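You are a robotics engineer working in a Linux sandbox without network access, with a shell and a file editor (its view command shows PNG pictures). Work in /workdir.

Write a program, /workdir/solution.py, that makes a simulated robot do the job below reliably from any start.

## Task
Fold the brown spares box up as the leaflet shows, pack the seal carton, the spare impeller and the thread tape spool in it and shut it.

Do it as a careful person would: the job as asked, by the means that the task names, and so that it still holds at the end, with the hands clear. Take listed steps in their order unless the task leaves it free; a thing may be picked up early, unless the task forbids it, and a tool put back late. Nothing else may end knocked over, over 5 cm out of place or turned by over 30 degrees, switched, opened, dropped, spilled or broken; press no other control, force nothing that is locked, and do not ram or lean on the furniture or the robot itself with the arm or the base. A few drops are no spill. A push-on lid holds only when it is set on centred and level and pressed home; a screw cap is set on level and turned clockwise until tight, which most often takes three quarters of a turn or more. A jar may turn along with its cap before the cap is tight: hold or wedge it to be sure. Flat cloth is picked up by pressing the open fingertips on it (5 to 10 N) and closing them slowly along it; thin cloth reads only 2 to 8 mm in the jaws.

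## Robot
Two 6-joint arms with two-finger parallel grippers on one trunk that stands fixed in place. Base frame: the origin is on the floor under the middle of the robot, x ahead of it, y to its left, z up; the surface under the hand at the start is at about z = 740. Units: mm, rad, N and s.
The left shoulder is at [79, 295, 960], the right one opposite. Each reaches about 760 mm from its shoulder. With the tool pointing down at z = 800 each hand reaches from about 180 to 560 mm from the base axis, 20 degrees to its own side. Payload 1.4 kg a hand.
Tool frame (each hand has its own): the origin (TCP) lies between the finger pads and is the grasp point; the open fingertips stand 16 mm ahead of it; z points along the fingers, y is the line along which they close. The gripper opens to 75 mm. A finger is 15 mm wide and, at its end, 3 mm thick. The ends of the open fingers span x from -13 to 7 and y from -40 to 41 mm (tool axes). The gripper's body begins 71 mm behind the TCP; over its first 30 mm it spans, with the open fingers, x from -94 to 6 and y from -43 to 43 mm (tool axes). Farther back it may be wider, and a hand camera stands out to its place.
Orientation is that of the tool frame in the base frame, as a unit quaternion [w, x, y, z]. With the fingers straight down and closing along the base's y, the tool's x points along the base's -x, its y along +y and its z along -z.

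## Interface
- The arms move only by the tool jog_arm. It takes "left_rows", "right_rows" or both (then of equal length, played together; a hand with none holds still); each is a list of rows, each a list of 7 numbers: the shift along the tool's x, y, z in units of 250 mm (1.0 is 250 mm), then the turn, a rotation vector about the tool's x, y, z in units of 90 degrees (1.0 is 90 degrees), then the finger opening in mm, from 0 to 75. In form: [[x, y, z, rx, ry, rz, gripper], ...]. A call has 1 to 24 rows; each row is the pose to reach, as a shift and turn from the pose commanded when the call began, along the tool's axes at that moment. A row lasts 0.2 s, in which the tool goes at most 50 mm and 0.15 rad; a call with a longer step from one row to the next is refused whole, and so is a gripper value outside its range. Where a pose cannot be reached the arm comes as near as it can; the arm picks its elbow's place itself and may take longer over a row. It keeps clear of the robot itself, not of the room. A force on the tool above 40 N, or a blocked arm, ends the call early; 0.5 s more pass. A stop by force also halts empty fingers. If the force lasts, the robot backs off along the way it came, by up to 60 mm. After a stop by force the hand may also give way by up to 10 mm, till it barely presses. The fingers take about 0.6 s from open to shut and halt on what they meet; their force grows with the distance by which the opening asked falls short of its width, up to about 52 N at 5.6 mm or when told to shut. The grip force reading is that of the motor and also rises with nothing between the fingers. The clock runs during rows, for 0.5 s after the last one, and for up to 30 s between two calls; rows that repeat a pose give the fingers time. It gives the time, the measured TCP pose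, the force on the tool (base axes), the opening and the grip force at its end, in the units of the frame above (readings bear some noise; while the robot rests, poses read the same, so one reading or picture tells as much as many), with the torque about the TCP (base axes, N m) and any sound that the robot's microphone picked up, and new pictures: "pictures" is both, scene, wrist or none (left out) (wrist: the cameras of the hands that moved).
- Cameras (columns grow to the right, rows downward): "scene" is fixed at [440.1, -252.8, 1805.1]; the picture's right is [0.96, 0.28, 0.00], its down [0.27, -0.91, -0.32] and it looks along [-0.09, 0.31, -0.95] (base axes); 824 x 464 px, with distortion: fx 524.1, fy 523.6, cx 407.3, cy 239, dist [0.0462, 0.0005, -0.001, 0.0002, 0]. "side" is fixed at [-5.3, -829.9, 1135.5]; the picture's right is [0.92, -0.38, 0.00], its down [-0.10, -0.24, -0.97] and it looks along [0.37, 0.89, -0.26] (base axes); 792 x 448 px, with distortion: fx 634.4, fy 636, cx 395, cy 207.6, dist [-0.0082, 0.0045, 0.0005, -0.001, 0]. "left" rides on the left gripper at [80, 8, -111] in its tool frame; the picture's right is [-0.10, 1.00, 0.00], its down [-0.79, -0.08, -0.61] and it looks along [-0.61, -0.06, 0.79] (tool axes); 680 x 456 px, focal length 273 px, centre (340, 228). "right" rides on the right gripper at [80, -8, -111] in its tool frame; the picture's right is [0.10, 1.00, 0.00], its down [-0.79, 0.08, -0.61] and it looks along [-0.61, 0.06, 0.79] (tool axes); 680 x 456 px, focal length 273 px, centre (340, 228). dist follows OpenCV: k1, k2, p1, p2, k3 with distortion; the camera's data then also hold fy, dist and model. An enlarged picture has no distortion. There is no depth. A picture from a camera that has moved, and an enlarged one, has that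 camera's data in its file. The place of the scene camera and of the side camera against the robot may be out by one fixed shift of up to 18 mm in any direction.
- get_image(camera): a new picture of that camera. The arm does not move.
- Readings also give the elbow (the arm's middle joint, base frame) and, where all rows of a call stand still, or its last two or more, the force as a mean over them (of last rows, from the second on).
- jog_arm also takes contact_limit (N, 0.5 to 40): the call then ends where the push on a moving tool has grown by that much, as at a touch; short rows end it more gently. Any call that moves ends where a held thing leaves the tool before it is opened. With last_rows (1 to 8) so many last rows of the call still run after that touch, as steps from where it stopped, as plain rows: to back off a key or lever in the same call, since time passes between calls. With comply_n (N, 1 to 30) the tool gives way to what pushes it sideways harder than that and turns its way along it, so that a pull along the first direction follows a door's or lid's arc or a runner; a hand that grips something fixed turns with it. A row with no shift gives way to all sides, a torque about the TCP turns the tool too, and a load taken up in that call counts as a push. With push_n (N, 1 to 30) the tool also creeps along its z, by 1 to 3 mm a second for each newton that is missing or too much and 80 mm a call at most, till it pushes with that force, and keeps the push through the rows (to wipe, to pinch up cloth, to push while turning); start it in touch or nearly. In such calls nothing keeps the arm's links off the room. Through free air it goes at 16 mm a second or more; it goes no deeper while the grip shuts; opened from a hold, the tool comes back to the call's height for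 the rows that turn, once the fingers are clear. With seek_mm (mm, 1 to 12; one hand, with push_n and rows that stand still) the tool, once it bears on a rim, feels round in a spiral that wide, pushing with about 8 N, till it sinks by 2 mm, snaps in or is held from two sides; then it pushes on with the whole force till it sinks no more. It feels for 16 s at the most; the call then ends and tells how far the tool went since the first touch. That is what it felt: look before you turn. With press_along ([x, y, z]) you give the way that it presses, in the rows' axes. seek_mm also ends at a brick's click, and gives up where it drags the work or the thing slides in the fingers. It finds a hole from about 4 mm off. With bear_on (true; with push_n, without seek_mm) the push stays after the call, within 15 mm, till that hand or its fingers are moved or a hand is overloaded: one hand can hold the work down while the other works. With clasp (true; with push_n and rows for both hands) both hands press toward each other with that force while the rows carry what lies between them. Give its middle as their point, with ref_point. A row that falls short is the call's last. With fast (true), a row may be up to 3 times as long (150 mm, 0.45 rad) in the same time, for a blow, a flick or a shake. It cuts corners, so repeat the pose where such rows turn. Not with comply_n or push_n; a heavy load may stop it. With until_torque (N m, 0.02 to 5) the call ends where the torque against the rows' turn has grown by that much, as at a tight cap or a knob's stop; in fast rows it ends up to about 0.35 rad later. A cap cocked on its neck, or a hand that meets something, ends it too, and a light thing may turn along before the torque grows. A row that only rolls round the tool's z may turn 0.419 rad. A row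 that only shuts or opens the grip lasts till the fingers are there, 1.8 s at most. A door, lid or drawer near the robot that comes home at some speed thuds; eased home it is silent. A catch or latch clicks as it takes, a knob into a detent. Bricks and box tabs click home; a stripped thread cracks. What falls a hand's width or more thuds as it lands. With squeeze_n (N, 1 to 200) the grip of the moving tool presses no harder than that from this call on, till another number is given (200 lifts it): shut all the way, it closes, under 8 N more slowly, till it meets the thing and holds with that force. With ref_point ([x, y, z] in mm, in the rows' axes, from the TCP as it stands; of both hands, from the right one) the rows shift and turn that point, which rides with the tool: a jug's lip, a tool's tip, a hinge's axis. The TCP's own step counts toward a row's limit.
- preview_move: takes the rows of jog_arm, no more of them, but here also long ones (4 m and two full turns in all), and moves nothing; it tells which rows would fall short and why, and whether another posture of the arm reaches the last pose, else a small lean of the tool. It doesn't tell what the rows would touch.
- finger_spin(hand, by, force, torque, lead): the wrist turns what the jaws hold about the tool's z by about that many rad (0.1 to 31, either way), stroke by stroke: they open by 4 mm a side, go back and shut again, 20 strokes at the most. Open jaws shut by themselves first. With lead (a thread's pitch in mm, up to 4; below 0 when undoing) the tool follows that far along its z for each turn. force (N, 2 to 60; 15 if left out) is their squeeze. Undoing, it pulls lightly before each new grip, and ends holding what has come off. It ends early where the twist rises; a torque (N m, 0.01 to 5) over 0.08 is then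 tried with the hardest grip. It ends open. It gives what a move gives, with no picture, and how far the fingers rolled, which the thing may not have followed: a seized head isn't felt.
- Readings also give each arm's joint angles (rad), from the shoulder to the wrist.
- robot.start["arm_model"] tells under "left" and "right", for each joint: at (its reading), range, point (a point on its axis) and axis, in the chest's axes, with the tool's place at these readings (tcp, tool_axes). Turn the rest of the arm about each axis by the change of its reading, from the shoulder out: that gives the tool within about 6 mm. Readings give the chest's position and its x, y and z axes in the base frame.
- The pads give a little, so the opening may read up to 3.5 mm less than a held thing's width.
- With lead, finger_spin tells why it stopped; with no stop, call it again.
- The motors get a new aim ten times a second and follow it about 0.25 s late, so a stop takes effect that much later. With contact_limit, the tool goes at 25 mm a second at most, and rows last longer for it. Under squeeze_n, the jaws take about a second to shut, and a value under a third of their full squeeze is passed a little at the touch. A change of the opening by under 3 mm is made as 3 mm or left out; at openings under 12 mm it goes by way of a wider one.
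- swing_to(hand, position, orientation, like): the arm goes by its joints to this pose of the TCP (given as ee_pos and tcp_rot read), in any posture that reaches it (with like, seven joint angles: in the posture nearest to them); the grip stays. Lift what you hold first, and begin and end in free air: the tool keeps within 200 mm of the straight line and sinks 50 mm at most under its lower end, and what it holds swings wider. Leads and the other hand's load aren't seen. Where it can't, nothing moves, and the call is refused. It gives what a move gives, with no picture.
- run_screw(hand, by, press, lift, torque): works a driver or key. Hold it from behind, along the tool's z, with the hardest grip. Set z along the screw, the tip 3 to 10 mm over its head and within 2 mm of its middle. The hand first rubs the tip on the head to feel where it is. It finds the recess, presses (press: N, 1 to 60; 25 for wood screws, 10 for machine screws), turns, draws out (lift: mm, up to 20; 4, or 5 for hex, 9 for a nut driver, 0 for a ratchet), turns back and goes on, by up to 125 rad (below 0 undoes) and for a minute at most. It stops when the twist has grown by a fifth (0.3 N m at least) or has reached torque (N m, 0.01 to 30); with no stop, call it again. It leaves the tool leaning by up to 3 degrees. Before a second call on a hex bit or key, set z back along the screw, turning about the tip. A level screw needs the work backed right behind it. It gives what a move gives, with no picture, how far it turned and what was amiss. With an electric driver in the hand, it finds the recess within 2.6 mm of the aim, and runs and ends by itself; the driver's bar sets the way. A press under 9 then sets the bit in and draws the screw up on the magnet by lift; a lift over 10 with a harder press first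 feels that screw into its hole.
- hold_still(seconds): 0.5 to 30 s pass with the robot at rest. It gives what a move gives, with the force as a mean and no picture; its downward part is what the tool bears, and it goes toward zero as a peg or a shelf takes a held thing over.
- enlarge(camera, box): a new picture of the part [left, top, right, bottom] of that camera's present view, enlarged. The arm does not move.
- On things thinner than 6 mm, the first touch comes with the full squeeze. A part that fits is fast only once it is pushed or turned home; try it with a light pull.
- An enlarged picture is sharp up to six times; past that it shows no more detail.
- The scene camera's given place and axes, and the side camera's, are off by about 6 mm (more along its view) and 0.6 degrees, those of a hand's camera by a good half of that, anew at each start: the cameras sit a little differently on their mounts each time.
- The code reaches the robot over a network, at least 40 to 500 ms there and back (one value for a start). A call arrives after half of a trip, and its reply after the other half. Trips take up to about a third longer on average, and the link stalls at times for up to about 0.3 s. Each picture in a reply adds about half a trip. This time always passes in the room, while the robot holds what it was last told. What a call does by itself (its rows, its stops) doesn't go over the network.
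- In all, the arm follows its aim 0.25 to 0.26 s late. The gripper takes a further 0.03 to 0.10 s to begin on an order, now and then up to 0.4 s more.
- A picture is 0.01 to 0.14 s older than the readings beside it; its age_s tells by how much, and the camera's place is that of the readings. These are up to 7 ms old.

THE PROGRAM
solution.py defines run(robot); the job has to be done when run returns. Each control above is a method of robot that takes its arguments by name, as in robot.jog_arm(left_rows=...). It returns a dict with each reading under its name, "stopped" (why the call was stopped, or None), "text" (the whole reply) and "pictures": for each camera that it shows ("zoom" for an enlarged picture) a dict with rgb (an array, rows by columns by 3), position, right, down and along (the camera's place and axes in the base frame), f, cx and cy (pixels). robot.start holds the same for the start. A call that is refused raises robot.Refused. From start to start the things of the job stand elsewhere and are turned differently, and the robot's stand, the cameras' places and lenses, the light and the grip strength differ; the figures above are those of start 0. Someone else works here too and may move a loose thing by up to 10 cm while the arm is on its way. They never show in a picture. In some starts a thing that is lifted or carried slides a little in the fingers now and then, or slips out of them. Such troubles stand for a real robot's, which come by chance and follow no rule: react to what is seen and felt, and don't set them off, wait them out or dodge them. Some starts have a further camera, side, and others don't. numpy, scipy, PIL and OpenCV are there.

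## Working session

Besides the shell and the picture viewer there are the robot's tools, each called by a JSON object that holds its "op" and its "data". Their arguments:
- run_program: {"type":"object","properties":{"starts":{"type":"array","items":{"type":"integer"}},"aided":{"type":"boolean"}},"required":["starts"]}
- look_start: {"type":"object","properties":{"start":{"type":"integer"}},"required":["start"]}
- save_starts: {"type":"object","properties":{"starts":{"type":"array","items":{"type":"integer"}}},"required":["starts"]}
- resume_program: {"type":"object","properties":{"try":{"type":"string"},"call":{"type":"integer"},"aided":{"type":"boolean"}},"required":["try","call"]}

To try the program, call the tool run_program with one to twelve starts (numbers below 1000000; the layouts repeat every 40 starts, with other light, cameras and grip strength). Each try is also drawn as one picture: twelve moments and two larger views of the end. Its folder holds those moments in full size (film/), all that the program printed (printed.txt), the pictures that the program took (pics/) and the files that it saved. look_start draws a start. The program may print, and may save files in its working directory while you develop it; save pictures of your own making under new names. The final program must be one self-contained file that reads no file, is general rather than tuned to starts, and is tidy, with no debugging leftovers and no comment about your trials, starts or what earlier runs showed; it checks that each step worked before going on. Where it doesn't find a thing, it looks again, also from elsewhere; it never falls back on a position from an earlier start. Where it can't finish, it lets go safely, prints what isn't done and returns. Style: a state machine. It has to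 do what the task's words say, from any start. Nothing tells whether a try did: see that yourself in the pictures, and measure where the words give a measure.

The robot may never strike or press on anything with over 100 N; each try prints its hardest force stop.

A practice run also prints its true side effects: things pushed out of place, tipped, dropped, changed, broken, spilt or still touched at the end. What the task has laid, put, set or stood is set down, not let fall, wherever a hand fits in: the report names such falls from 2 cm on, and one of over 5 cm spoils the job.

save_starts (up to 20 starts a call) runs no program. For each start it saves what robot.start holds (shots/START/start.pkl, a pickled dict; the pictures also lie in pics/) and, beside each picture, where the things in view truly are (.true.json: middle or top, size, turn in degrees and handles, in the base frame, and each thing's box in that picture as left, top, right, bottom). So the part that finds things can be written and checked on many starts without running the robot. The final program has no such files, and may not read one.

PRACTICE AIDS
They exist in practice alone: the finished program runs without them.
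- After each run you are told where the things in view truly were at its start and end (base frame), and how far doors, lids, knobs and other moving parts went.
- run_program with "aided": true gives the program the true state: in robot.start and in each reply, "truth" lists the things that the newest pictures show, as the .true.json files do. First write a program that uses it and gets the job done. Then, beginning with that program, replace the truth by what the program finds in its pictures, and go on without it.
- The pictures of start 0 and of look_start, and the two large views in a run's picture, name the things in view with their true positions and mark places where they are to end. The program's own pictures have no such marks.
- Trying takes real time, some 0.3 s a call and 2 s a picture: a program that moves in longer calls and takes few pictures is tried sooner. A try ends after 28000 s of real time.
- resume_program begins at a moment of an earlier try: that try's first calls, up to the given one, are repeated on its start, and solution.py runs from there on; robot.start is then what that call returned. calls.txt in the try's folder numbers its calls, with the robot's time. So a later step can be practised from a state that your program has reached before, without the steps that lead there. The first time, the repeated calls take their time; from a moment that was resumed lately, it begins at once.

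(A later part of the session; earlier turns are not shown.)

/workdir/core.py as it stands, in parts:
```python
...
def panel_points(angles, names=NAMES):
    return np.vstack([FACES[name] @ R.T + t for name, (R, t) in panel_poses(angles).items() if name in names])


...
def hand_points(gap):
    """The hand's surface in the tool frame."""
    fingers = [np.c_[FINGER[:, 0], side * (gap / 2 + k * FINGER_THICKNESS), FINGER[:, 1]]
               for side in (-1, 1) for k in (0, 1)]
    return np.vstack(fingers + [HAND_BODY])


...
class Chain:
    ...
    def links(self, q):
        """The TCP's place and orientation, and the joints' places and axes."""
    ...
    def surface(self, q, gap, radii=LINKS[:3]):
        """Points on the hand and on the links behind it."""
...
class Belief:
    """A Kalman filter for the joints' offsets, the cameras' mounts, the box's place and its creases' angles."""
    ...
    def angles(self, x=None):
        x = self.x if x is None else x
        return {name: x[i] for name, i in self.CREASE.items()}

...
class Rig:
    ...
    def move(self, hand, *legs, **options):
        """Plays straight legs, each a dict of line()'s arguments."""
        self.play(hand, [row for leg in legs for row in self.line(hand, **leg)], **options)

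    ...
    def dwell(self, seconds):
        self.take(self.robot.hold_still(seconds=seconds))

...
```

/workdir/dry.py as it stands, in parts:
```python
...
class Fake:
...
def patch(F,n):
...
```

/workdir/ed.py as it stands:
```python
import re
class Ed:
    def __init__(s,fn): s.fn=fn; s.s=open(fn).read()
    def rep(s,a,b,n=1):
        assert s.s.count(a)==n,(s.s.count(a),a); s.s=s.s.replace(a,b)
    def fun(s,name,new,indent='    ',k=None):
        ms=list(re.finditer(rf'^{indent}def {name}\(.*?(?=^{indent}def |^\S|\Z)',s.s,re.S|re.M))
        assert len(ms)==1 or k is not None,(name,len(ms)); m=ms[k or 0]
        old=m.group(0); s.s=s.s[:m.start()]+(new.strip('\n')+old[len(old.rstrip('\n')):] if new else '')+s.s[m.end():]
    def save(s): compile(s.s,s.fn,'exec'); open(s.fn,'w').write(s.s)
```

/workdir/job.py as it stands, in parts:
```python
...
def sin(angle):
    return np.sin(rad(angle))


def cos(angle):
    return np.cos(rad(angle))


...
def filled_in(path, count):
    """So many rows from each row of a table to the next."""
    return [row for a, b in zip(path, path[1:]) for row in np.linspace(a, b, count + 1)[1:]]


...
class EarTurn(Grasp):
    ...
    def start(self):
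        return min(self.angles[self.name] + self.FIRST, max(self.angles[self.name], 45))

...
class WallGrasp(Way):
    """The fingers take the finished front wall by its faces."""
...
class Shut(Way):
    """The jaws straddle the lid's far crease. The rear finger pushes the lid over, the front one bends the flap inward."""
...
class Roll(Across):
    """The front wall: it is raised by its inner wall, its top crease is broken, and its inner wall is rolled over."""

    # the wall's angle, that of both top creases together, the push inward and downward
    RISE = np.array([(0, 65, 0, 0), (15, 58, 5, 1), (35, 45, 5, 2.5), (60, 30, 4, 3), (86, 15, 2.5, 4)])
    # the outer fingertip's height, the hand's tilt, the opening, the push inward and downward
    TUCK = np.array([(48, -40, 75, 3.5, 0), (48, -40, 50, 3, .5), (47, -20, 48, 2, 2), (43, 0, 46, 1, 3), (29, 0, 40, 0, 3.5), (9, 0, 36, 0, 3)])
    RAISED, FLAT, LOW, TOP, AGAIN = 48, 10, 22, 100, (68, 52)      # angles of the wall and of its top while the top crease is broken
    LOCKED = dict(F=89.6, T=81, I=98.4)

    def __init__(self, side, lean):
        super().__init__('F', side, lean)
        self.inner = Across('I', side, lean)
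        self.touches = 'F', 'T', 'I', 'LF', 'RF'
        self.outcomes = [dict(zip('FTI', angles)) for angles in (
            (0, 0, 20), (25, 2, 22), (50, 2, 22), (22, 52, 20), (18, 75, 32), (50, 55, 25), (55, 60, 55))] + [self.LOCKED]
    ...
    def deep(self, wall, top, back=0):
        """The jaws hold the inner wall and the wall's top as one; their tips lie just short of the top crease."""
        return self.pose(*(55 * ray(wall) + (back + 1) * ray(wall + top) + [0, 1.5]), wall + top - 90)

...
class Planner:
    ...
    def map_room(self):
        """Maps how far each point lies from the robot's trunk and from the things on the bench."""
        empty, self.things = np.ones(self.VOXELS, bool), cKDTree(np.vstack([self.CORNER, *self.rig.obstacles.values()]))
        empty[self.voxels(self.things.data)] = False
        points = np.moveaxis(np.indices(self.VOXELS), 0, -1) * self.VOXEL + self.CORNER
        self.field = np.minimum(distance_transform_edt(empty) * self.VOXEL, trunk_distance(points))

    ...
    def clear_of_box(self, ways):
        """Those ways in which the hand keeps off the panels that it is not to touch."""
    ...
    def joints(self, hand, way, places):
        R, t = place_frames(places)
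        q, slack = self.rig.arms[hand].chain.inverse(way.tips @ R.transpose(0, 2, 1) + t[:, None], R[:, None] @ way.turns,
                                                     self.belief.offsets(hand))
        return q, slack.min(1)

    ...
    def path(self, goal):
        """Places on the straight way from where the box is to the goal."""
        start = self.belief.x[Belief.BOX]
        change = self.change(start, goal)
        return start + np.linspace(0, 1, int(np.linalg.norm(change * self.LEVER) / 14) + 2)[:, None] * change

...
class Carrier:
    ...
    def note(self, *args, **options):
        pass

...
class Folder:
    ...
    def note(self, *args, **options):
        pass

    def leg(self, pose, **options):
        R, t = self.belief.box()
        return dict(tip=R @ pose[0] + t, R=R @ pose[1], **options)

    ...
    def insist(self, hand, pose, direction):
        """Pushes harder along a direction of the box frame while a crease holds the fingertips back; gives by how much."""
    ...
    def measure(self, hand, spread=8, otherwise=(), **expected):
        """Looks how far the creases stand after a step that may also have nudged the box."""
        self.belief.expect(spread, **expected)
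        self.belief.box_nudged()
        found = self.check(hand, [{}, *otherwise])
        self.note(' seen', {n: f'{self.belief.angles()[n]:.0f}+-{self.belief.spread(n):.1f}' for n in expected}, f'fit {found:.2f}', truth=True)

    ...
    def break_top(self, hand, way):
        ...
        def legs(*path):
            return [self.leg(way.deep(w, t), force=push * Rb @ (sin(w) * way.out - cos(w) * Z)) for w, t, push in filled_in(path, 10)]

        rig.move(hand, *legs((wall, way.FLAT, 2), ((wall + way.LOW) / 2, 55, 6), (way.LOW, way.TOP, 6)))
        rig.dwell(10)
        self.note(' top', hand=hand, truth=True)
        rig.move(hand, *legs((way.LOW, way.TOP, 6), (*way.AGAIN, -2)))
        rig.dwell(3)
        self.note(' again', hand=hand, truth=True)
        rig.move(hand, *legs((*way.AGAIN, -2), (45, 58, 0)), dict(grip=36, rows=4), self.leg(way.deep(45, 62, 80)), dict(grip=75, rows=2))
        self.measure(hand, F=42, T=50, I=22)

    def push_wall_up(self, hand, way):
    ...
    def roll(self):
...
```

```bash
cd /workdir && for f in runs/08[789]_start*/log.txt; do if grep -q " again" $f; then echo $f; grep -E "^plan .*'F'|^ risen|^ top|^ again|^ up |^ seen \{'F'" $f | head -8 | sed -E 's/\[[0-9]+, -?[0-9]+\] -?[0-9.]+//; s/ \[ *-?[0-9. -]+\] F/ F/; s/g[0-9.]+\/[0-9.]+.*//' | cut -c1-130; fi; done | head -120
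```

```text
runs/087_start2/log.txt
plan right ('F', 1, 10, 0) ('hold', 150, 210, 0)
 risen 0.79 {'F': 84.1, 'T': 0.2, 'I': 18.5, 'RF': 89.0}  F[ 2.7 -1.8  4.4] 
 seen {'F': '45+-0.9', 'I': '20+-1.8'} fit 1.00 {'F': 45.6, 'I': 21.5} 
 top {'F': 9.2, 'T': 66.6, 'I': 46.8}  F[-0.4 -0.   3. ] 
 again {'F': 61.6, 'T': 36.8, 'I': 22.0}  F[ 2.7 -1.6 -0.1] 
 seen {'F': '31+-1.8', 'T': '43+-5.4', 'I': '20+-5.4'} fit 0.98 {'F': 31.1, 'I': 25.7} 
 up 1.24 [-0.3  1.4 -0.4] {'B': 7.2, 'F': 80.4}  tilt 7 750.0 F[ 1.9 -3.3 -1.2] 
 seen {'F': '34+-2.4', 'T': '61+-6.3', 'I': '31+-4.7'} fit 0.85 {'LF': 88.2, 'F': 43.5, 'T': 10.0, 'I': 70.5} 
runs/087_start3/log.txt
plan left ('F', -1, 0, 0) ('hold', 150, 30, 36)
plan left ('F', -1, 10, 0) ('hold', 150, 60, 36)
plan left ('F', -1, 10, 0) ('hold', 150, 30, 36)
plan right ('F', 1, 10, 0) ('hold', 150, 210, 0)
 risen 0 {}  tilt 1 742.0 F[ 0.7 -2.6 -0.3] 
 seen {'F': '45+-0.9', 'I': '21+-1.7'} fit 1.00 {'F': 44.8, 'I': 21.0} 
 top {'F': 11.0, 'T': 98.8, 'I': 13.1}  F[-2.1 -0.4  3.8] 
 again {'F': 60.1, 'B': 1.9, 'T': 52.8, 'I': 6.7}  tilt 2 744.0 F[-2.3 -2.1  0.2] 
runs/087_start4/log.txt
plan left ('F', -1, 10, 0) ('hold', 150, 330, 0)
 risen 0 {}  tilt 2 744.0 F[-1.  -3.8  0.5] 
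 seen {'F': '46+-0.8', 'I': '19+-1.7'} fit 1.00 {'B': -0.1, 'F': 46.5, 'T': 0.5, 'I': 19.7} 
 top {'F': 18.4, 'T': 93.5, 'I': 11.3}  F[-1.6 -0.1  5.3] 
 again {'F': 68.1, 'T': 47.9, 'I': 5.0}  F[ 1.4 -2.   0. ] 
 seen {'F': '44+-1.4', 'T': '46+-5.3', 'I': '20+-4.7'} fit 0.96 {'F': 41.6, 'T': 53.8, 'I': 13.9} 
 up 1.0 [ 2.2  1.4 -0.8] {'B': 2.3, 'F': 87.4}  tilt 2 744.0 F[-1.  -3.5  0.6] 
 seen {'F': '89+-0.8', 'T': '81+-1.1', 'I': '98+-1.1'} fit 0.97 {} 
runs/087_start5/log.txt
plan right ('F', 1, 10, 0) ('hold', 150, 210, 0)
 risen 1.12 {'RF': 89.2, 'F': 85.8, 'T': 5.0, 'I': 11.2}  F[ 0.9 -2.4  3.4] 
 seen {'F': '47+-1.0', 'I': '20+-1.8'} fit 1.00 {'F': 46.9, 'T': 5.9, 'I': 15.8} 
 top {'F': 16.1, 'T': 97.3, 'I': 9.1}  F[ 0.5 -0.6  4.3] 
 again {'F': 65.0, 'B': 1.7, 'T': 48.4, 'I': 5.4}  tilt 2 743.0 F[ 0.1 -3.7  1. ] 
 seen {'F': '39+-1.5', 'T': '49+-5.2', 'I': '20+-4.8'} fit 0.98 {'F': 38.6, 'B': -0.0, 'T': 54.6, 'I': 13.1} 
 up 1.0 [-0.4  1.4  0.7] {'RF': 89.5, 'F': 89.3, 'B': 2.0, 'LF': 91.4}  tilt 2 744.0 F[-1.3 -3.7  0.4] 
 seen {'F': '88+-1.0', 'T': '81+-7.9', 'I': '98+-8.0'} fit 1.00 {'I': 100.4} 
runs/087_start6/log.txt
plan left ('F', -1, 10, 0) ('hold', 150, 330, 0)
 risen 0 {}  tilt 2 744.0 F[-0.7 -2.5  0.2] 
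 seen {'F': '48+-0.7', 'I': '19+-1.6'} fit 1.00 {'RF': 88.2, 'B': -0.0, 'F': 46.9, 'T': 3.9, 'I': 17.1} 
 top {'F': 19.2, 'T': 93.9, 'I': 9.3}  F[-0.2  0.8  5.3] 
 again {'F': 66.4, 'T': 50.0, 'I': 4.5}  F[ 0.9 -2.1 -0.5] 
 seen {'F': '44+-1.1', 'T': '47+-5.2', 'I': '19+-4.7'} fit 0.98 {'F': 42.0, 'T': 54.4, 'I': 13.0} 
 up 1.0 [ 0.7  2.9 -0.5] {'RF': 90.4, 'B': 1.6, 'F': 90.4}  tilt 2 743.0 F[-0.9 -3.7  0.5] 
 seen {'F': '89+-0.8', 'T': '81+-1.1', 'I': '98+-1.1'} fit 1.00 {'I': 99.1} 
runs/087_start7/log.txt
plan right ('F', 1, 10, 0) ('hold', 150, 210, 0)
 risen 0 {}  F[-0.2 -4.5  0.1] 
 seen {'F': '47+-1.0', 'I': '19+-1.8'} fit 1.00 {'F': 47.5, 'T': -0.1, 'I': 19.7} 
 top {'F': 16.9, 'T': 95.7}  F[-1.1 -1.   3.4] 
 again {'B': 1.6, 'F': 62.6, 'T': 50.6, 'I': 5.1}  tilt 2 743.0 F[ 0.2 -3.7 -0.2] 
 seen {'F': '41+-1.5', 'T': '49+-5.3', 'I': '20+-4.7'} fit 0.97 {'B': -0.0, 'F': 39.8, 'T': 55.5, 'I': 14.1} 
 up 1.0 [2.6 1.8 3.9] {'B': 3.7, 'F': 87.9}  tilt 4 746.0 F[-1.3 -3.6  1.1] 
 seen {'F': '87+-2.0', 'T': '81+-8.0', 'I': '98+-8.0'} fit 0.99 {'I': 101.3} 
runs/088_start10/log.txt
plan right ('F', 1, 10, 0) ('hold', 150, 210, -15)
 risen 0 {}  tilt 7 750.0 F[-1.6 -3.9  0.3] 
 seen {'F': '47+-0.8', 'I': '18+-1.6'} fit 1.00 {'B': -0.0, 'F': 47.0, 'T': -0.2, 'I': 18.8, 'LF': 87.8} 
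 top {'F': 15.9, 'T': 95.0, 'I': 12.4}  F[-0.  -1.1  3.4] 
 again {'B': 2.4, 'F': 62.9, 'T': 48.7, 'I': 6.8}  tilt 3 745.0 F[-1.2 -2.9 -0.1] 
 seen {'F': '39+-1.2', 'T': '47+-5.2', 'I': '21+-4.7'} fit 0.99 {'B': -0.0, 'F': 38.4, 'T': 52.6, 'I': 16.0} 
 up 1.0 [-0.6  0.3  1.5] {'RF': 89.6, 'B': 2.0, 'F': 89.2, 'LF': 89.9}  tilt 2 744.0 F[-1.9 -3.7  1.3] 
 seen {'F': '87+-1.0', 'T': '81+-8.0', 'I': '98+-8.0'} fit 1.00 {'I': 101.3} 
runs/088_start12/log.txt
plan left ('F', -1, 0, 0) ('hold', 150, 0, 36)
 risen 0 {}  tilt 5 747.0 F[-0.7 -4.   0.2] 
 seen {'F': '47+-0.7', 'I': '17+-1.6'} fit 0.99 {'F': 47.3, 'B': -0.0, 'T': 0.1, 'I': 18.4, 'LF': 88.1} 
 top {'F': 25.9, 'T': 88.4}  F[-0.5  0.5  6.5] 
 again {'F': 70.0, 'T': 44.2, 'I': 5.5}  tilt 1 742.0 F[ 1.2 -2.  -0.1] 
 seen {'F': '49+-1.5', 'T': '44+-5.7', 'I': '18+-4.9'} fit 1.00 {'F': 47.3, 'T': 48.5, 'I': 14.3} 
 up 1.0 [-1.4  1.   1.8] {'RF': 91.2, 'F': 90.4, 'B': 1.2, 'LF': 90.3}  tilt 1 743.0 F[ 1.4 -3.6  1.2] 
 seen {'F': '88+-0.9', 'T': '81+-8.0', 'I': '98+-8.0'} fit 0.99 {'I': 101.7} 
runs/088_start13/log.txt
plan right ('F', 1, 10, 0) ('hold', 150, 180, -15)
 risen 0 {'LF': 89.4}  F[-0.4 -4.1  1.4] 
 seen {'F': '48+-1.0', 'I': '18+-1.8'} fit 1.00 {'LF': 88.4, 'F': 48.3, 'I': 19.4} 
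 top {'F': 25.2, 'T': 84.7, 'I': 12.5}  F[1.8 0.  7.8] 
 again {'F': 67.5, 'T': 47.0, 'I': 5.1}  F[-0.2 -2.8  0. ] 
 seen {'F': '44+-1.7', 'T': '45+-5.3', 'I': '18+-4.8'} fit 0.97 {'F': 44.1, 'T': 48.6, 'I': 13.5} 
 up 1.0 [-0.4  1.1  2.3] {'LF': 91.4, 'B': 1.8, 'F': 90.5, 'RF': 91.1}  tilt 2 744.0 F[-3.1 -5.1  1.8] 
 seen {'F': '90+-1.1', 'T': '81+-1.1', 'I': '98+-1.1'} fit 0.94 {'I': 97.7} 
runs/088_start9/log.txt
plan right ('F', 1, 10, 0) ('hold', 150, 210, -15)
 risen 0 {'F': 86.1}  F[-0.7 -5.1  2.1] 
 seen {'F': '48+-1.0', 'I': '19+-1.7'} fit 1.00 {'F': 48.0, 'T': -0.2, 'I': 20.7} 
 top {'F': 13.3, 'T': 97.3, 'I': 12.5}  F[-1.7 -1.3  2.9] 
 again {'F': 62.9, 'B': 1.6, 'T': 48.8, 'I': 7.2}  tilt 2 743.0 F[-0.3 -4.2  1.6] 
 seen {'F': '37+-1.7', 'T': '49+-5.2', 'I': '22+-4.8'} fit 0.99 {'F': 36.0, 'B': -0.0, 'T': 55.5, 'I': 16.3} 
 up 1.0 [1.2 1.8 2.4] {'LF': 91.6, 'F': 89.6, 'B': 2.2, 'RF': 90.5}  tilt 2 744.0 F[-2.3 -4.7  0.8] 
 seen {'F': '88+-0.9', 'T': '81+-1.1', 'I': '98+-1.1'} fit 0.99 {'I': 97.6} 
runs/089_start11/log.txt
plan right ('F', 1, 10, 0) ('hold', 150, 210, -15)
 risen 0 {'T': -2.0}  tilt 2 744.0 F[-0.6 -4.6 -0.5] 
 seen {'F': '48+-1.0', 'I': '18+-1.7'} fit 1.00 {'RF': 88.3, 'B': -0.0, 'F': 48.0, 'T': -0.4, 'I': 19.5} 
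 top {'F': 15.8, 'T': 96.5, 'I': 10.9}  F[ 0.1 -0.7  3. ] 
 again {'B': 1.4, 'F': 65.0, 'T': 48.7, 'I': 5.9}  tilt 1 743.0 F[-1.8 -2.9 -0.4] 
 seen {'F': '41+-1.6', 'T': '48+-5.3', 'I': '20+-4.7'} fit 1.00 {'B': -0.0, 'F': 39.1, 'T': 53.8, 'I': 15.1} 
 up 1.0 [2.6 1.1 1.3] {'RF': 90.3, 'B': 1.1, 'F': 90.4, 'LF': 92.0}  tilt 1 743.0 F[-0.3 -4.2  1.1] 
 seen {'F': '89+-1.0', 'T': '81+-1.1', 'I': '98+-1.1'} fit 1.00 {} 
runs/089_start14/log.txt
plan right ('F', 1, 10, 0) ('hold', 150, 210, -15)
 risen 0 {}  F[-0.5 -3.5  1. ] 
 seen {'F': '50+-1.0', 'I': '18+-1.8'} fit 1.00 {'LF': 88.0, 'F': 50.0, 'I': 18.9} 
 top {'F': 27.5, 'T': 85.3, 'I': 9.5}  F[ 0.9 -0.5  6.8] 
 again {'F': 69.5, 'T': 45.3, 'I': 4.8}  F[ 0.5 -2.1 -0.2] 
 seen {'F': '48+-1.2', 'T': '45+-5.3', 'I': '17+-4.7'} fit 0.98 {'F': 46.6, 'T': 49.4, 'I': 13.3} 
 up 1.0 [0.6 2.8 3.6] {'LF': 92.5, 'F': 90.5, 'B': 2.1, 'RF': 91.1}  tilt 2 744.0 F[-1.7 -4.   0.4] 
 seen {'F': '88+-0.8', 'T': '81+-1.1', 'I': '98+-1.1'} fit 1.00 {'F': 89.6, 'I': 99.0} 
runs/089_start15/log.txt
plan right ('F', 1, 10, 0) ('hold', 150, 240, 0)
 risen 0 {}  F[-2.1 -3.9  1.3] 
 seen {'F': '47+-0.8', 'I': '19+-1.7'} fit 1.00 {'F': 47.1, 'I': 20.3, 'LF': 88.0} 
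 top {'F': 16.4, 'T': 94.3, 'I': 13.2}  F[-1.2 -1.6  3.4] 
 again {'B': 2.5, 'F': 62.8, 'T': 49.0, 'I': 6.5}  tilt 3 745.0 F[ 2.2 -0.4  0.5] 
 seen {'F': '41+-1.2', 'T': '47+-5.3', 'I': '19+-4.7'} fit 0.99 {'B': -0.0, 'F': 39.1, 'T': 52.2, 'I': 15.2} 
 up 1.0 [-1.3 -1.  -2.3] {'B': 4.4, 'F': 78.3, 'lid': 2.0}  tilt 6 751.0 F[ 0.9 -3.5  0.2] 
 seen {'F': '39+-1.4', 'T': '56+-5.5', 'I': '31+-5.3'} fit 0.99 {'RF': 87.8, 'F': 41.8, 'T': 15.4, 'I': 70.1, 'LF': 87.8} 
runs/089_start17/log.txt
plan left ('F', -1, 10, 0) ('hold', 150, 180, -15)
 risen 0 {'RF': 88.9}  tilt 1 742.0 F[-2.  -2.4 -0.1] 
```

```bash
cd /workdir && cp job_15.py job.py && cat > e1.py <<'EOF'
from ed import Ed
e=Ed('job.py')
e.rep("48, 10, 22, 100, (68, 52) ","48, 10, 22, 100, (85, 37) ")
e.rep('''            return [self.leg(way.deep(w, t), force=push * Rb @ (sin(w) * way.out - cos(w) * Z)) for w, t, push in filled_in(path, 10)]

        rig.move(hand, *legs((wall, way.FLAT, 2), ((wall + way.LOW) / 2, 55, 6), (way.LOW, way.TOP, 6)))
        rig.dwell(10)
        self.note(' top', hand=hand, truth=True)
        rig.move(hand, *legs((way.LOW, way.TOP, 6), (*way.AGAIN, -2)))
        rig.dwell(3)
        self.note(' again', hand=hand, truth=True)
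        rig.move(hand, *legs((*way.AGAIN, -2), (45, 58, 0)), dict(grip=36, rows=4), self.leg(way.deep(45, 62, 80)), dict(grip=75, rows=2))
        self.measure(hand, F=42, T=50, I=22)
''','''            return [self.leg(way.deep(w, t), force=outward * Rb @ (sin(w) * way.out - cos(w) * Z) - down * Z)
                    for w, t, outward, down in filled_in(path, 10)]

        broken, steep = (way.LOW, way.TOP, 6, 0), (*way.AGAIN, -3, 3)
        rig.move(hand, *legs((wall, way.FLAT, 2, 0), ((wall + way.LOW) / 2, 55, 6, 0), broken))
        rig.dwell(10)
        self.note(' top', hand=hand, truth=True)
        rig.move(hand, *legs(broken, (60, 60, -3, 1.5), steep))     # a push on a wall that leans far out would tip the box
        extra = self.insist(hand, way.deep(*way.AGAIN), Y)
        rig.dwell(9)
        self.note(' again', extra, hand=hand, truth=True)
        rig.move(hand, *legs(steep, (way.RAISED, 55, 0, 0)), dict(grip=36, rows=4), self.leg(way.deep(way.RAISED, 60, 80)),
                 dict(grip=75, rows=2))
        self.measure(hand, 5, F=way.RAISED, T=52, I=15)
''')
e.save()
EOF
python e1.py; grep "== FRONT_WALL" runs/089_start15/log.txt runs/087_start2/log.txt | head; cat > solution.py <<'EOF'
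import sys; sys.path.insert(0,'/workdir')
from jd import *
def run(robot):
    J,d=start(robot,'089_15_CALL')
    J.folder.roll()
    print('clicks',J.rig.clicks)
EOF
```

```text
runs/089_start15/log.txt:== FRONT_WALL call 437 t=889 box (400,59,-14)
runs/089_start15/log.txt:== FRONT_WALL call 552 t=1079 box (421,36,16)
runs/089_start15/log.txt:== FRONT_WALL call 603 t=1169 box (420,36,16)
runs/089_start15/log.txt:== FRONT_WALL call 654 t=1256 box (422,36,16)
runs/089_start15/log.txt:== FRONT_WALL call 706 t=1344 box (422,37,16)
runs/089_start15/log.txt:== FRONT_WALL call 762 t=1436 box (422,38,16)
runs/089_start15/log.txt:== FRONT_WALL call 817 t=1529 box (422,38,16)
runs/087_start2/log.txt:== FRONT_WALL call 330 t=857 box (338,119,-9)
runs/087_start2/log.txt:== FRONT_WALL call 452 t=1062 box (378,79,30)
runs/087_start2/log.txt:== FRONT_WALL call 506 t=1155 box (380,77,31)
```

```bash
cd /workdir && grep -n "== SHUT" runs/089_start11/log.txt | head -3; awk '/== SHUT call 893/{f=1} f{print; n++} n>26{exit}' runs/089_start11/log.txt | cut -c1-210; sed -n 183,212p core.py; sed -n 276,286p core.py
```

```text
169:== SHUT call 893 t=1875 box (317,138,-9)
189:== SHUT call 954 t=1976 box (298,59,-9)
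205:== SHUT call 1017 t=2079 box (355,16,-18)
== SHUT call 893 t=1875 box (317,138,-9)
plan left ('shut', -1, 12, 0) ('wall', 0, 1, -15)
 lid [ 88   0 -35  75] [ 0.6 -1.5 -0.5] {'B': 84.7, 'lid': 4.9, 'LB': 89.2} [327, 127] -10.0 [  0.6  41.7 170.4] F[2.5 2.  1. ] g75.0/0.0 hold 6.6
  # 908 the right forearm leant on something, up to 7 N
 lid [ 90  12 -40  75] [ 1.3 16.6 -3. ] {'B': 89.4, 'lid': -1.1, 'flap': 73.0} [327, 127] -10.0 [  1.3  37.6 168.9] F[0.6 6.9 5.5] g75.0/0.6 hold 6.7
  # 911 the right forearm leant on something, up to 5 N
  # 912 the right forearm leant on something, up to 7 N
 lid [ 90.  12. -40.  56.] [ 4.3 20.2 -5.5] {'B': 90.5, 'T': 81.8, 'lid': -12.2, 'LB': 90.2, 'flap': 88.7} [327, 118] -11.0 [  4.3  48.4 160.2] F[0.3 5.7 6.6] g57.4/17.1 hold 8.2
 lid [ 90.  12. -31.  46.] [ 6.2 29.2 -8.4] {'lid': -17.6, 'flap': 108.3} [327, 116] -11.0 [  6.2  59.  151.3] F[0.4 5.7 2.8] g46.8/20.8 hold 8.0
 lid [ 90.  12. -21.  34.] [ 6.8 23.9 -6.1] {'T': 82.8, 'I': 97.6, 'flap': 117.0} [327, 114] -11.0 [  6.8  57.3 148. ] F[1.8 4.6 1.9] g43.1/47.7 hold 10.2
 lid [ 90.  13. -19.  34.] [ 5.9 22.7 -5.6] {'lid': -15.5} [327, 114] -11.0 [  5.9  54.3 147.6] F[0.3 5.3 1.9] g43.1/47.5 hold 8.7
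 lid [90. 44. 12. 34.] [ 0.9 15.  10.8] {'B': 75.4, 'I': 96.2, 'lid': -0.1, 'LB': 88.5, 'flap': 149.9} [306, 33] -12.0 [  0.9   1.8 132.3] F[-2.   4.4  9.3] g40.9/46.4
 lid [89. 74. 40. 34.] [ 2.  20.3 23. ] {'RB': 89.9, 'B': 23.9, 'lid': 83.9, 'LB': 91.1, 'flap': 148.6} [307, 27] -12.0 [  2.  -13.5  97.9] F[-2.1  3.5  8.4] g40.3/54.2
  # 933 stopped in row 7 (left hand): the held thing left the tool; the commanded pose is now the measured one
 lid [90. 44. 12. 34.] [-0.1 -5.1 -6.9] {'RB': 88.0, 'B': 46.5, 'lid': 50.8, 'LB': 88.0, 'flap': 138.5} [307, 31] -11.0 [ -0.1 -18.3 114.6] F[ 0.8 -1.2  0.3] g34.1/1.2
 lid [ 90.  13. -19.  34.] [-5.5 -3.6 -6.2] {'B': 37.6, 'lid': 19.7, 'flap': 137.0} [305, 46] -10.0 tilt 12 755.0 [ -5.5  28.1 147. ] F[ 0.9 -0.3 -0.1] g34.4/4.1
While shutting the lid: the flap does not go in.
== RECOVER call 939 t=1940 box (317,138,-8)
  (look099 scene 0.00)
  # 945 left hand out of reach, approached as far as the arm can: row 24 (row 24: the arm would meet the robot's body; short by 8.0 mm and 0.035 rad)
== SHUT call 954 t=1976 box (298,59,-9)
slide right ('R', -1, -30) [360.  40.] 341.41
 seen {} fit 0.96 {'R': 88.8, 'B': 42.2, 'F': 89.5, 'lid': 33.5, 'flap': 86.8} [364, 28] -20.0
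plan left ('shut', -1, 25, 25) ('wall', 0, -1, -15)
 lid [ 88   0 -35  75] [-1.7 -4.8  1.2] {'I': 97.4, 'lid': 47.8} [364, 28] -20.0 [ 23.3  39.1 173.2] F[0.7 0.7 0.1] g74.7/0.1 hold 4.5
 lid [ 90  12 -40  75] [-1.5 -3.8  1. ] {'lid': 52.8} [364, 28] -20.0 [ 23.5  18.  173.8] F[0.3 1.7 1.6] g74.7/0.1 hold 5.5
 lid [ 90.  12. -40.  56.] [-1.2 -3.7  0.8] {'lid': 53.7} [364, 28] -20.0 [ 23.8  25.3 167.6] F[ 0.1  1.3 -0.3] g55.8/0.0 hold 4.8
JOINTS = [0, 1, 3, 4, 5, 6]
LINKS = (34, 36, 30, 38)                                      # radii of the links from the wrist to the upper arm
KEPT_CLEAR = (44, 64, 60, 60)                                 # and what the robot keeps clear round them

FINGER = fill([(6, 16), (-5, 16), (-47, -27), (-67, -39), (-95, -47), (-95, -54), (6, -54)], 6)
FINGER_THICKNESS = np.interp(-FINGER[:, 1], [-16, 10, 53], [2, 7, 23])
HAND_BODY = np.vstack([
    shell([-95, -42, -85], [8, 42, -54], 14), shell([75, -22, -133], [103, 22, -103], 14),
    shell([-20, -8, -128], [75, 8, -114], 16),
    [(-43 + 30 * np.cos(a), 30 * np.sin(a), z) for a in np.arange(0, 6.2, .52) for z in range(-150, -84, 16)]])
BALL = np.array([[np.sqrt(1 - z * z) * np.cos(2.4 * i), np.sqrt(1 - z * z) * np.sin(2.4 * i), z]
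                 for i, z in enumerate(np.linspace(-.96, .96, 24))])


def other(hand):
    return HANDS[hand == 'left']


def hand_points(gap):
    """The hand's surface in the tool frame."""
    fingers = [np.c_[FINGER[:, 0], side * (gap / 2 + k * FINGER_THICKNESS), FINGER[:, 1]]
               for side in (-1, 1) for k in (0, 1)]
    return np.vstack(fingers + [HAND_BODY])


def trunk_distance(points):
    """How far points lie from the robot's trunk and its shelf."""
    x, z = points[..., 0], points[..., 2]
    shelf = np.hypot(np.maximum(x - SHELF_FRONT, 0), z - np.clip(z, SHELF_BOTTOM, SHELF_TOP))
    return np.minimum(shelf, np.where(z < SHELF_BOTTOM + 5, x - 70, 99))
        gravity = [0] + [-np.cross(axes[j], weights[j - 1:] @ (centres[j - 1:] - points[j]))[2] for j in range(1, 6)]
        return np.array(gravity) / 1000, np.cross(axes, at - points) @ force / 1000

    def surface(self, q, gap, radii=LINKS[:3]):
        """Points on the hand and on the links behind it."""
        p, R, points, _ = self.links(q)
        out = [hand_points(gap) @ R.T + p]
        for a, b, radius in zip(points[::-1], points[-2::-1], radii):
            out += [a + (b - a) * t + radius * BALL for t in np.linspace(0, 1, int(np.linalg.norm(b - a) / 30) + 2)]
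        return np.vstack(out)
```

```bash
cd /workdir && cat > t18.py <<'EOF'
from dry import *
F=Fake(11); patch(F,11); J,d=start(F,'089_11_893',aided=False)
rig=J.rig; P=J.folder.planner; ang=J.belief.angles(); place=J.belief.x[Belief.BOX][None]
w=Shut(ang,-1,12,0); h=WallGrasp(0,1,-15); P.map_room(); P.clear_of_box([w]); P.clear_of_box([h])
qw=P.joints('left',w,place)[0][0]; qh=P.joints('right',h,place)[0][0][1]
cl,cr=rig.arms['left'].chain,rig.arms['right'].chain
print('holder pts',cr.links(qh)[2].round())
for k,g in zip(qw,w.gaps):
    out=[]
    for r in (LINKS,KEPT_CLEAR):
        A=cl.surface(k,g,r); B=cr.surface(qh,10,r); dd,i=cKDTree(B).query(A); j=dd.argmin(); out+=[round(dd[j]),A[j].round(),j<len(hand_points(g)),B[i[j]].round(),i[j]<len(hand_points(g))]
    print(out)
print('worker',cl.links(qw[2])[2].round())
print({n:(p.min(0).round(),p.max(0).round()) for n,p in rig.obstacles.items()})
R,t=J.belief.box(); print('box to holder',cKDTree(cr.surface(qh,10,LINKS)[len(hand_points(10)):]).query(panel_points({**ang,'B':90,'lid':12})@R.T+t)[0].min())
EOF
python t18.py 2>&1 | tail -25; grep -n "leant" runs/08[789]*/log.txt | cut -c1-130 | head -20
```

```text
holder pts [[  60. -300.  919.]
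 [  68. -281.  960.]
 [ 137. -113. 1151.]
 [ 217.   84. 1017.]
 [ 234.  125.  945.]
 [ 228.   87.  909.]]
[164, array([335., 296., 936.]), np.True_, array([245., 160., 944.]), np.False_, 120, array([112., 258., 980.]), np.False_, array([198., 176., 959.]), np.False_]
[139, array([322., 273., 923.]), np.True_, array([245., 160., 944.]), np.False_, 112, array([321., 275., 929.]), np.True_, array([253., 186., 943.]), np.False_]
[43, array([308., 134., 946.]), np.True_, array([269., 118., 950.]), np.False_, 22, array([307., 137., 952.]), np.True_, array([286., 133., 950.]), np.False_]
[40, array([297., 155., 970.]), np.True_, array([260., 147., 959.]), np.False_, 20, array([297., 155., 970.]), np.True_, array([279., 163., 969.]), np.False_]
[2, array([299.,  84., 923.]), np.True_, array([298.,  85., 924.]), np.True_, 2, array([299.,  84., 923.]), np.True_, array([298.,  85., 924.]), np.True_]
[1, array([299., 106., 858.]), np.True_, array([299., 107., 858.]), np.True_, 1, array([299., 106., 858.]), np.True_, array([299., 107., 858.]), np.True_]
[1, array([291.,  55., 828.]), np.True_, array([292.,  56., 828.]), np.True_, 1, array([291.,  55., 828.]), np.True_, array([292.,  56., 828.]), np.True_]
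[2, array([357.,  45., 937.]), np.True_, array([358.,  46., 937.]), np.True_, 1, array([213., 120., 965.]), np.True_, array([214., 118., 965.]), np.False_]
worker [[  60.  300.  919.]
 [  80.  299.  960.]
 [  95.  297. 1224.]
 [ 327.  278. 1128.]
 [ 382.  274. 1064.]
 [ 347.  254. 1029.]]
{'leaflet': (array([572., -17., 740.]), array([ 780.,  410., 1005.])), 'walls': (array([ 172., -432.,  740.]), array([ 822.,  790., 1100.]))}
box to holder 4.098806845599259
runs/089_start11/log.txt:143:  # 776 the right forearm leant on something, up to 6 N
runs/089_start11/log.txt:145:  # 779 the right forearm leant on something, up to 5 N
runs/089_start11/log.txt:146:  # 780 the right forearm leant on something, up to 5 N
runs/089_start11/log.txt:172:  # 908 the right forearm leant on something, up to 7 N
runs/089_start11/log.txt:174:  # 911 the right forearm leant on something, up to 5 N
runs/089_start11/log.txt:175:  # 912 the right forearm leant on something, up to 7 N
runs/089_start8/log.txt:42:  # 244 the left forearm leant on something, up to 4 N
```

```bash
cd /workdir && for f in runs/08[789]_start*/log.txt; do awk '/== SHUT/{f=1} f&&/^ lid /{ match($0,/\] \[[^]]*\]/); printf "%s ", substr($0,RSTART+2,RLENGTH-2); n++} n>=8{exit} END{if(n)print ""}' $f | sed 's/  */ /g'; done
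```

```text
[-0.5 -1.7 1.2] [-0.1 -0.9 0.5] [ 0.3 -1.2 0.8] [ 0.7 -3.7 3. ] [ 1.8 -10.5 5.4] [ 1.2 -10.7 4.9] [ 0.5 -4. 5.7] [ 0.4 29.2 40.5] 
[-1.9 -1.6 0.7] [-1.3 -0. 0.1] [-0.8 -0.8 -0. ] [-0.4 -4. 3.5] [ 1. -11. 4.1] [ 0.5 -12. 4.4] [ 0.9 -11.2 -1. ] [-2.1 -0.3 -6.9] 
[-1.1 -1.7 -0.2] [-1. 0.1 -0.2] [-1.1 -1.1 -1.4] [-0.1 -3.9 2.4] [ 0.6 -9.7 3.6] [ 1.3 -9.9 4.4] [ 1.4 -10. -0.8] [-1. -0.8 -5.3] 
[-1. -0.8 -1.4] [-1.3 -0. -0.8] [ 0.2 -1.6 -0.1] [ 0.9 -4. 3. ] [ 1.3 -11.3 5.2] [ 1.1 -12.8 5. ] [ 1.9 -12.8 -2.1] [-1.9 -2.4 -7. ] 
[-1.5 -1. -0. ] [-1.4 1.4 1.1] [-1.1 -0.6 1.2] [-0. -5. 3.3] [ 0.1 -11.6 3.9] [ -0.5 -11.6 3.9] [ 0.2 -10.1 -2.1] [-2.8 -1.3 -7.2] 
[-0.7 -0.8 0.6] [-0.2 -0.7 0.1] [ 0.4 -2.2 -0.1] [ 0.5 -4. 2.6] [ 1.3 -10.4 3.8] [ 1.1 -11.1 4.8] [ 1.1 -9.6 -2.7] [-1. -1. -7.9] 
[-0.3 -2. 0.8] [0.6 0.2 2.7] [ 0.5 -1.3 0.1] [-0.6 -4.6 2.4] [-0.5 -9.4 3.8] [ -0.1 -10.5 5.2] [-0.7 -8.8 -1.4] [-1.1 -1.9 -5.4] 
[-1.2 -1.5 -2.3] [-1. -0.7 -0.5] [ 1.2 -1.1 1.1] [ 0.6 -3.9 1. ] [ 1. -8.1 3. ] [ 0.7 -8.7 2.3] [ 1. -8. -1.6] [-1.5 1.1 -5.1] 
[ 0.6 -1.5 -0.5] [ 1.3 16.6 -3. ] [ 4.3 20.2 -5.5] [ 6.2 29.2 -8.4] [ 6.8 23.9 -6.1] [ 5.9 22.7 -5.6] [ 0.9 15. 10.8] [ 2. 20.3 23. ] 
[-0.6 -2.9 0.3] [-0.4 -0.5 -0.3] [-0.8 -1.7 -0.4] [ 0.8 -4.1 3.3] [ 0.9 -9.2 3.7] [ 0.8 -8.4 2.7] [ 1.3 -9.1 -2.1] [ 0.2 -2. -6.5] 
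```

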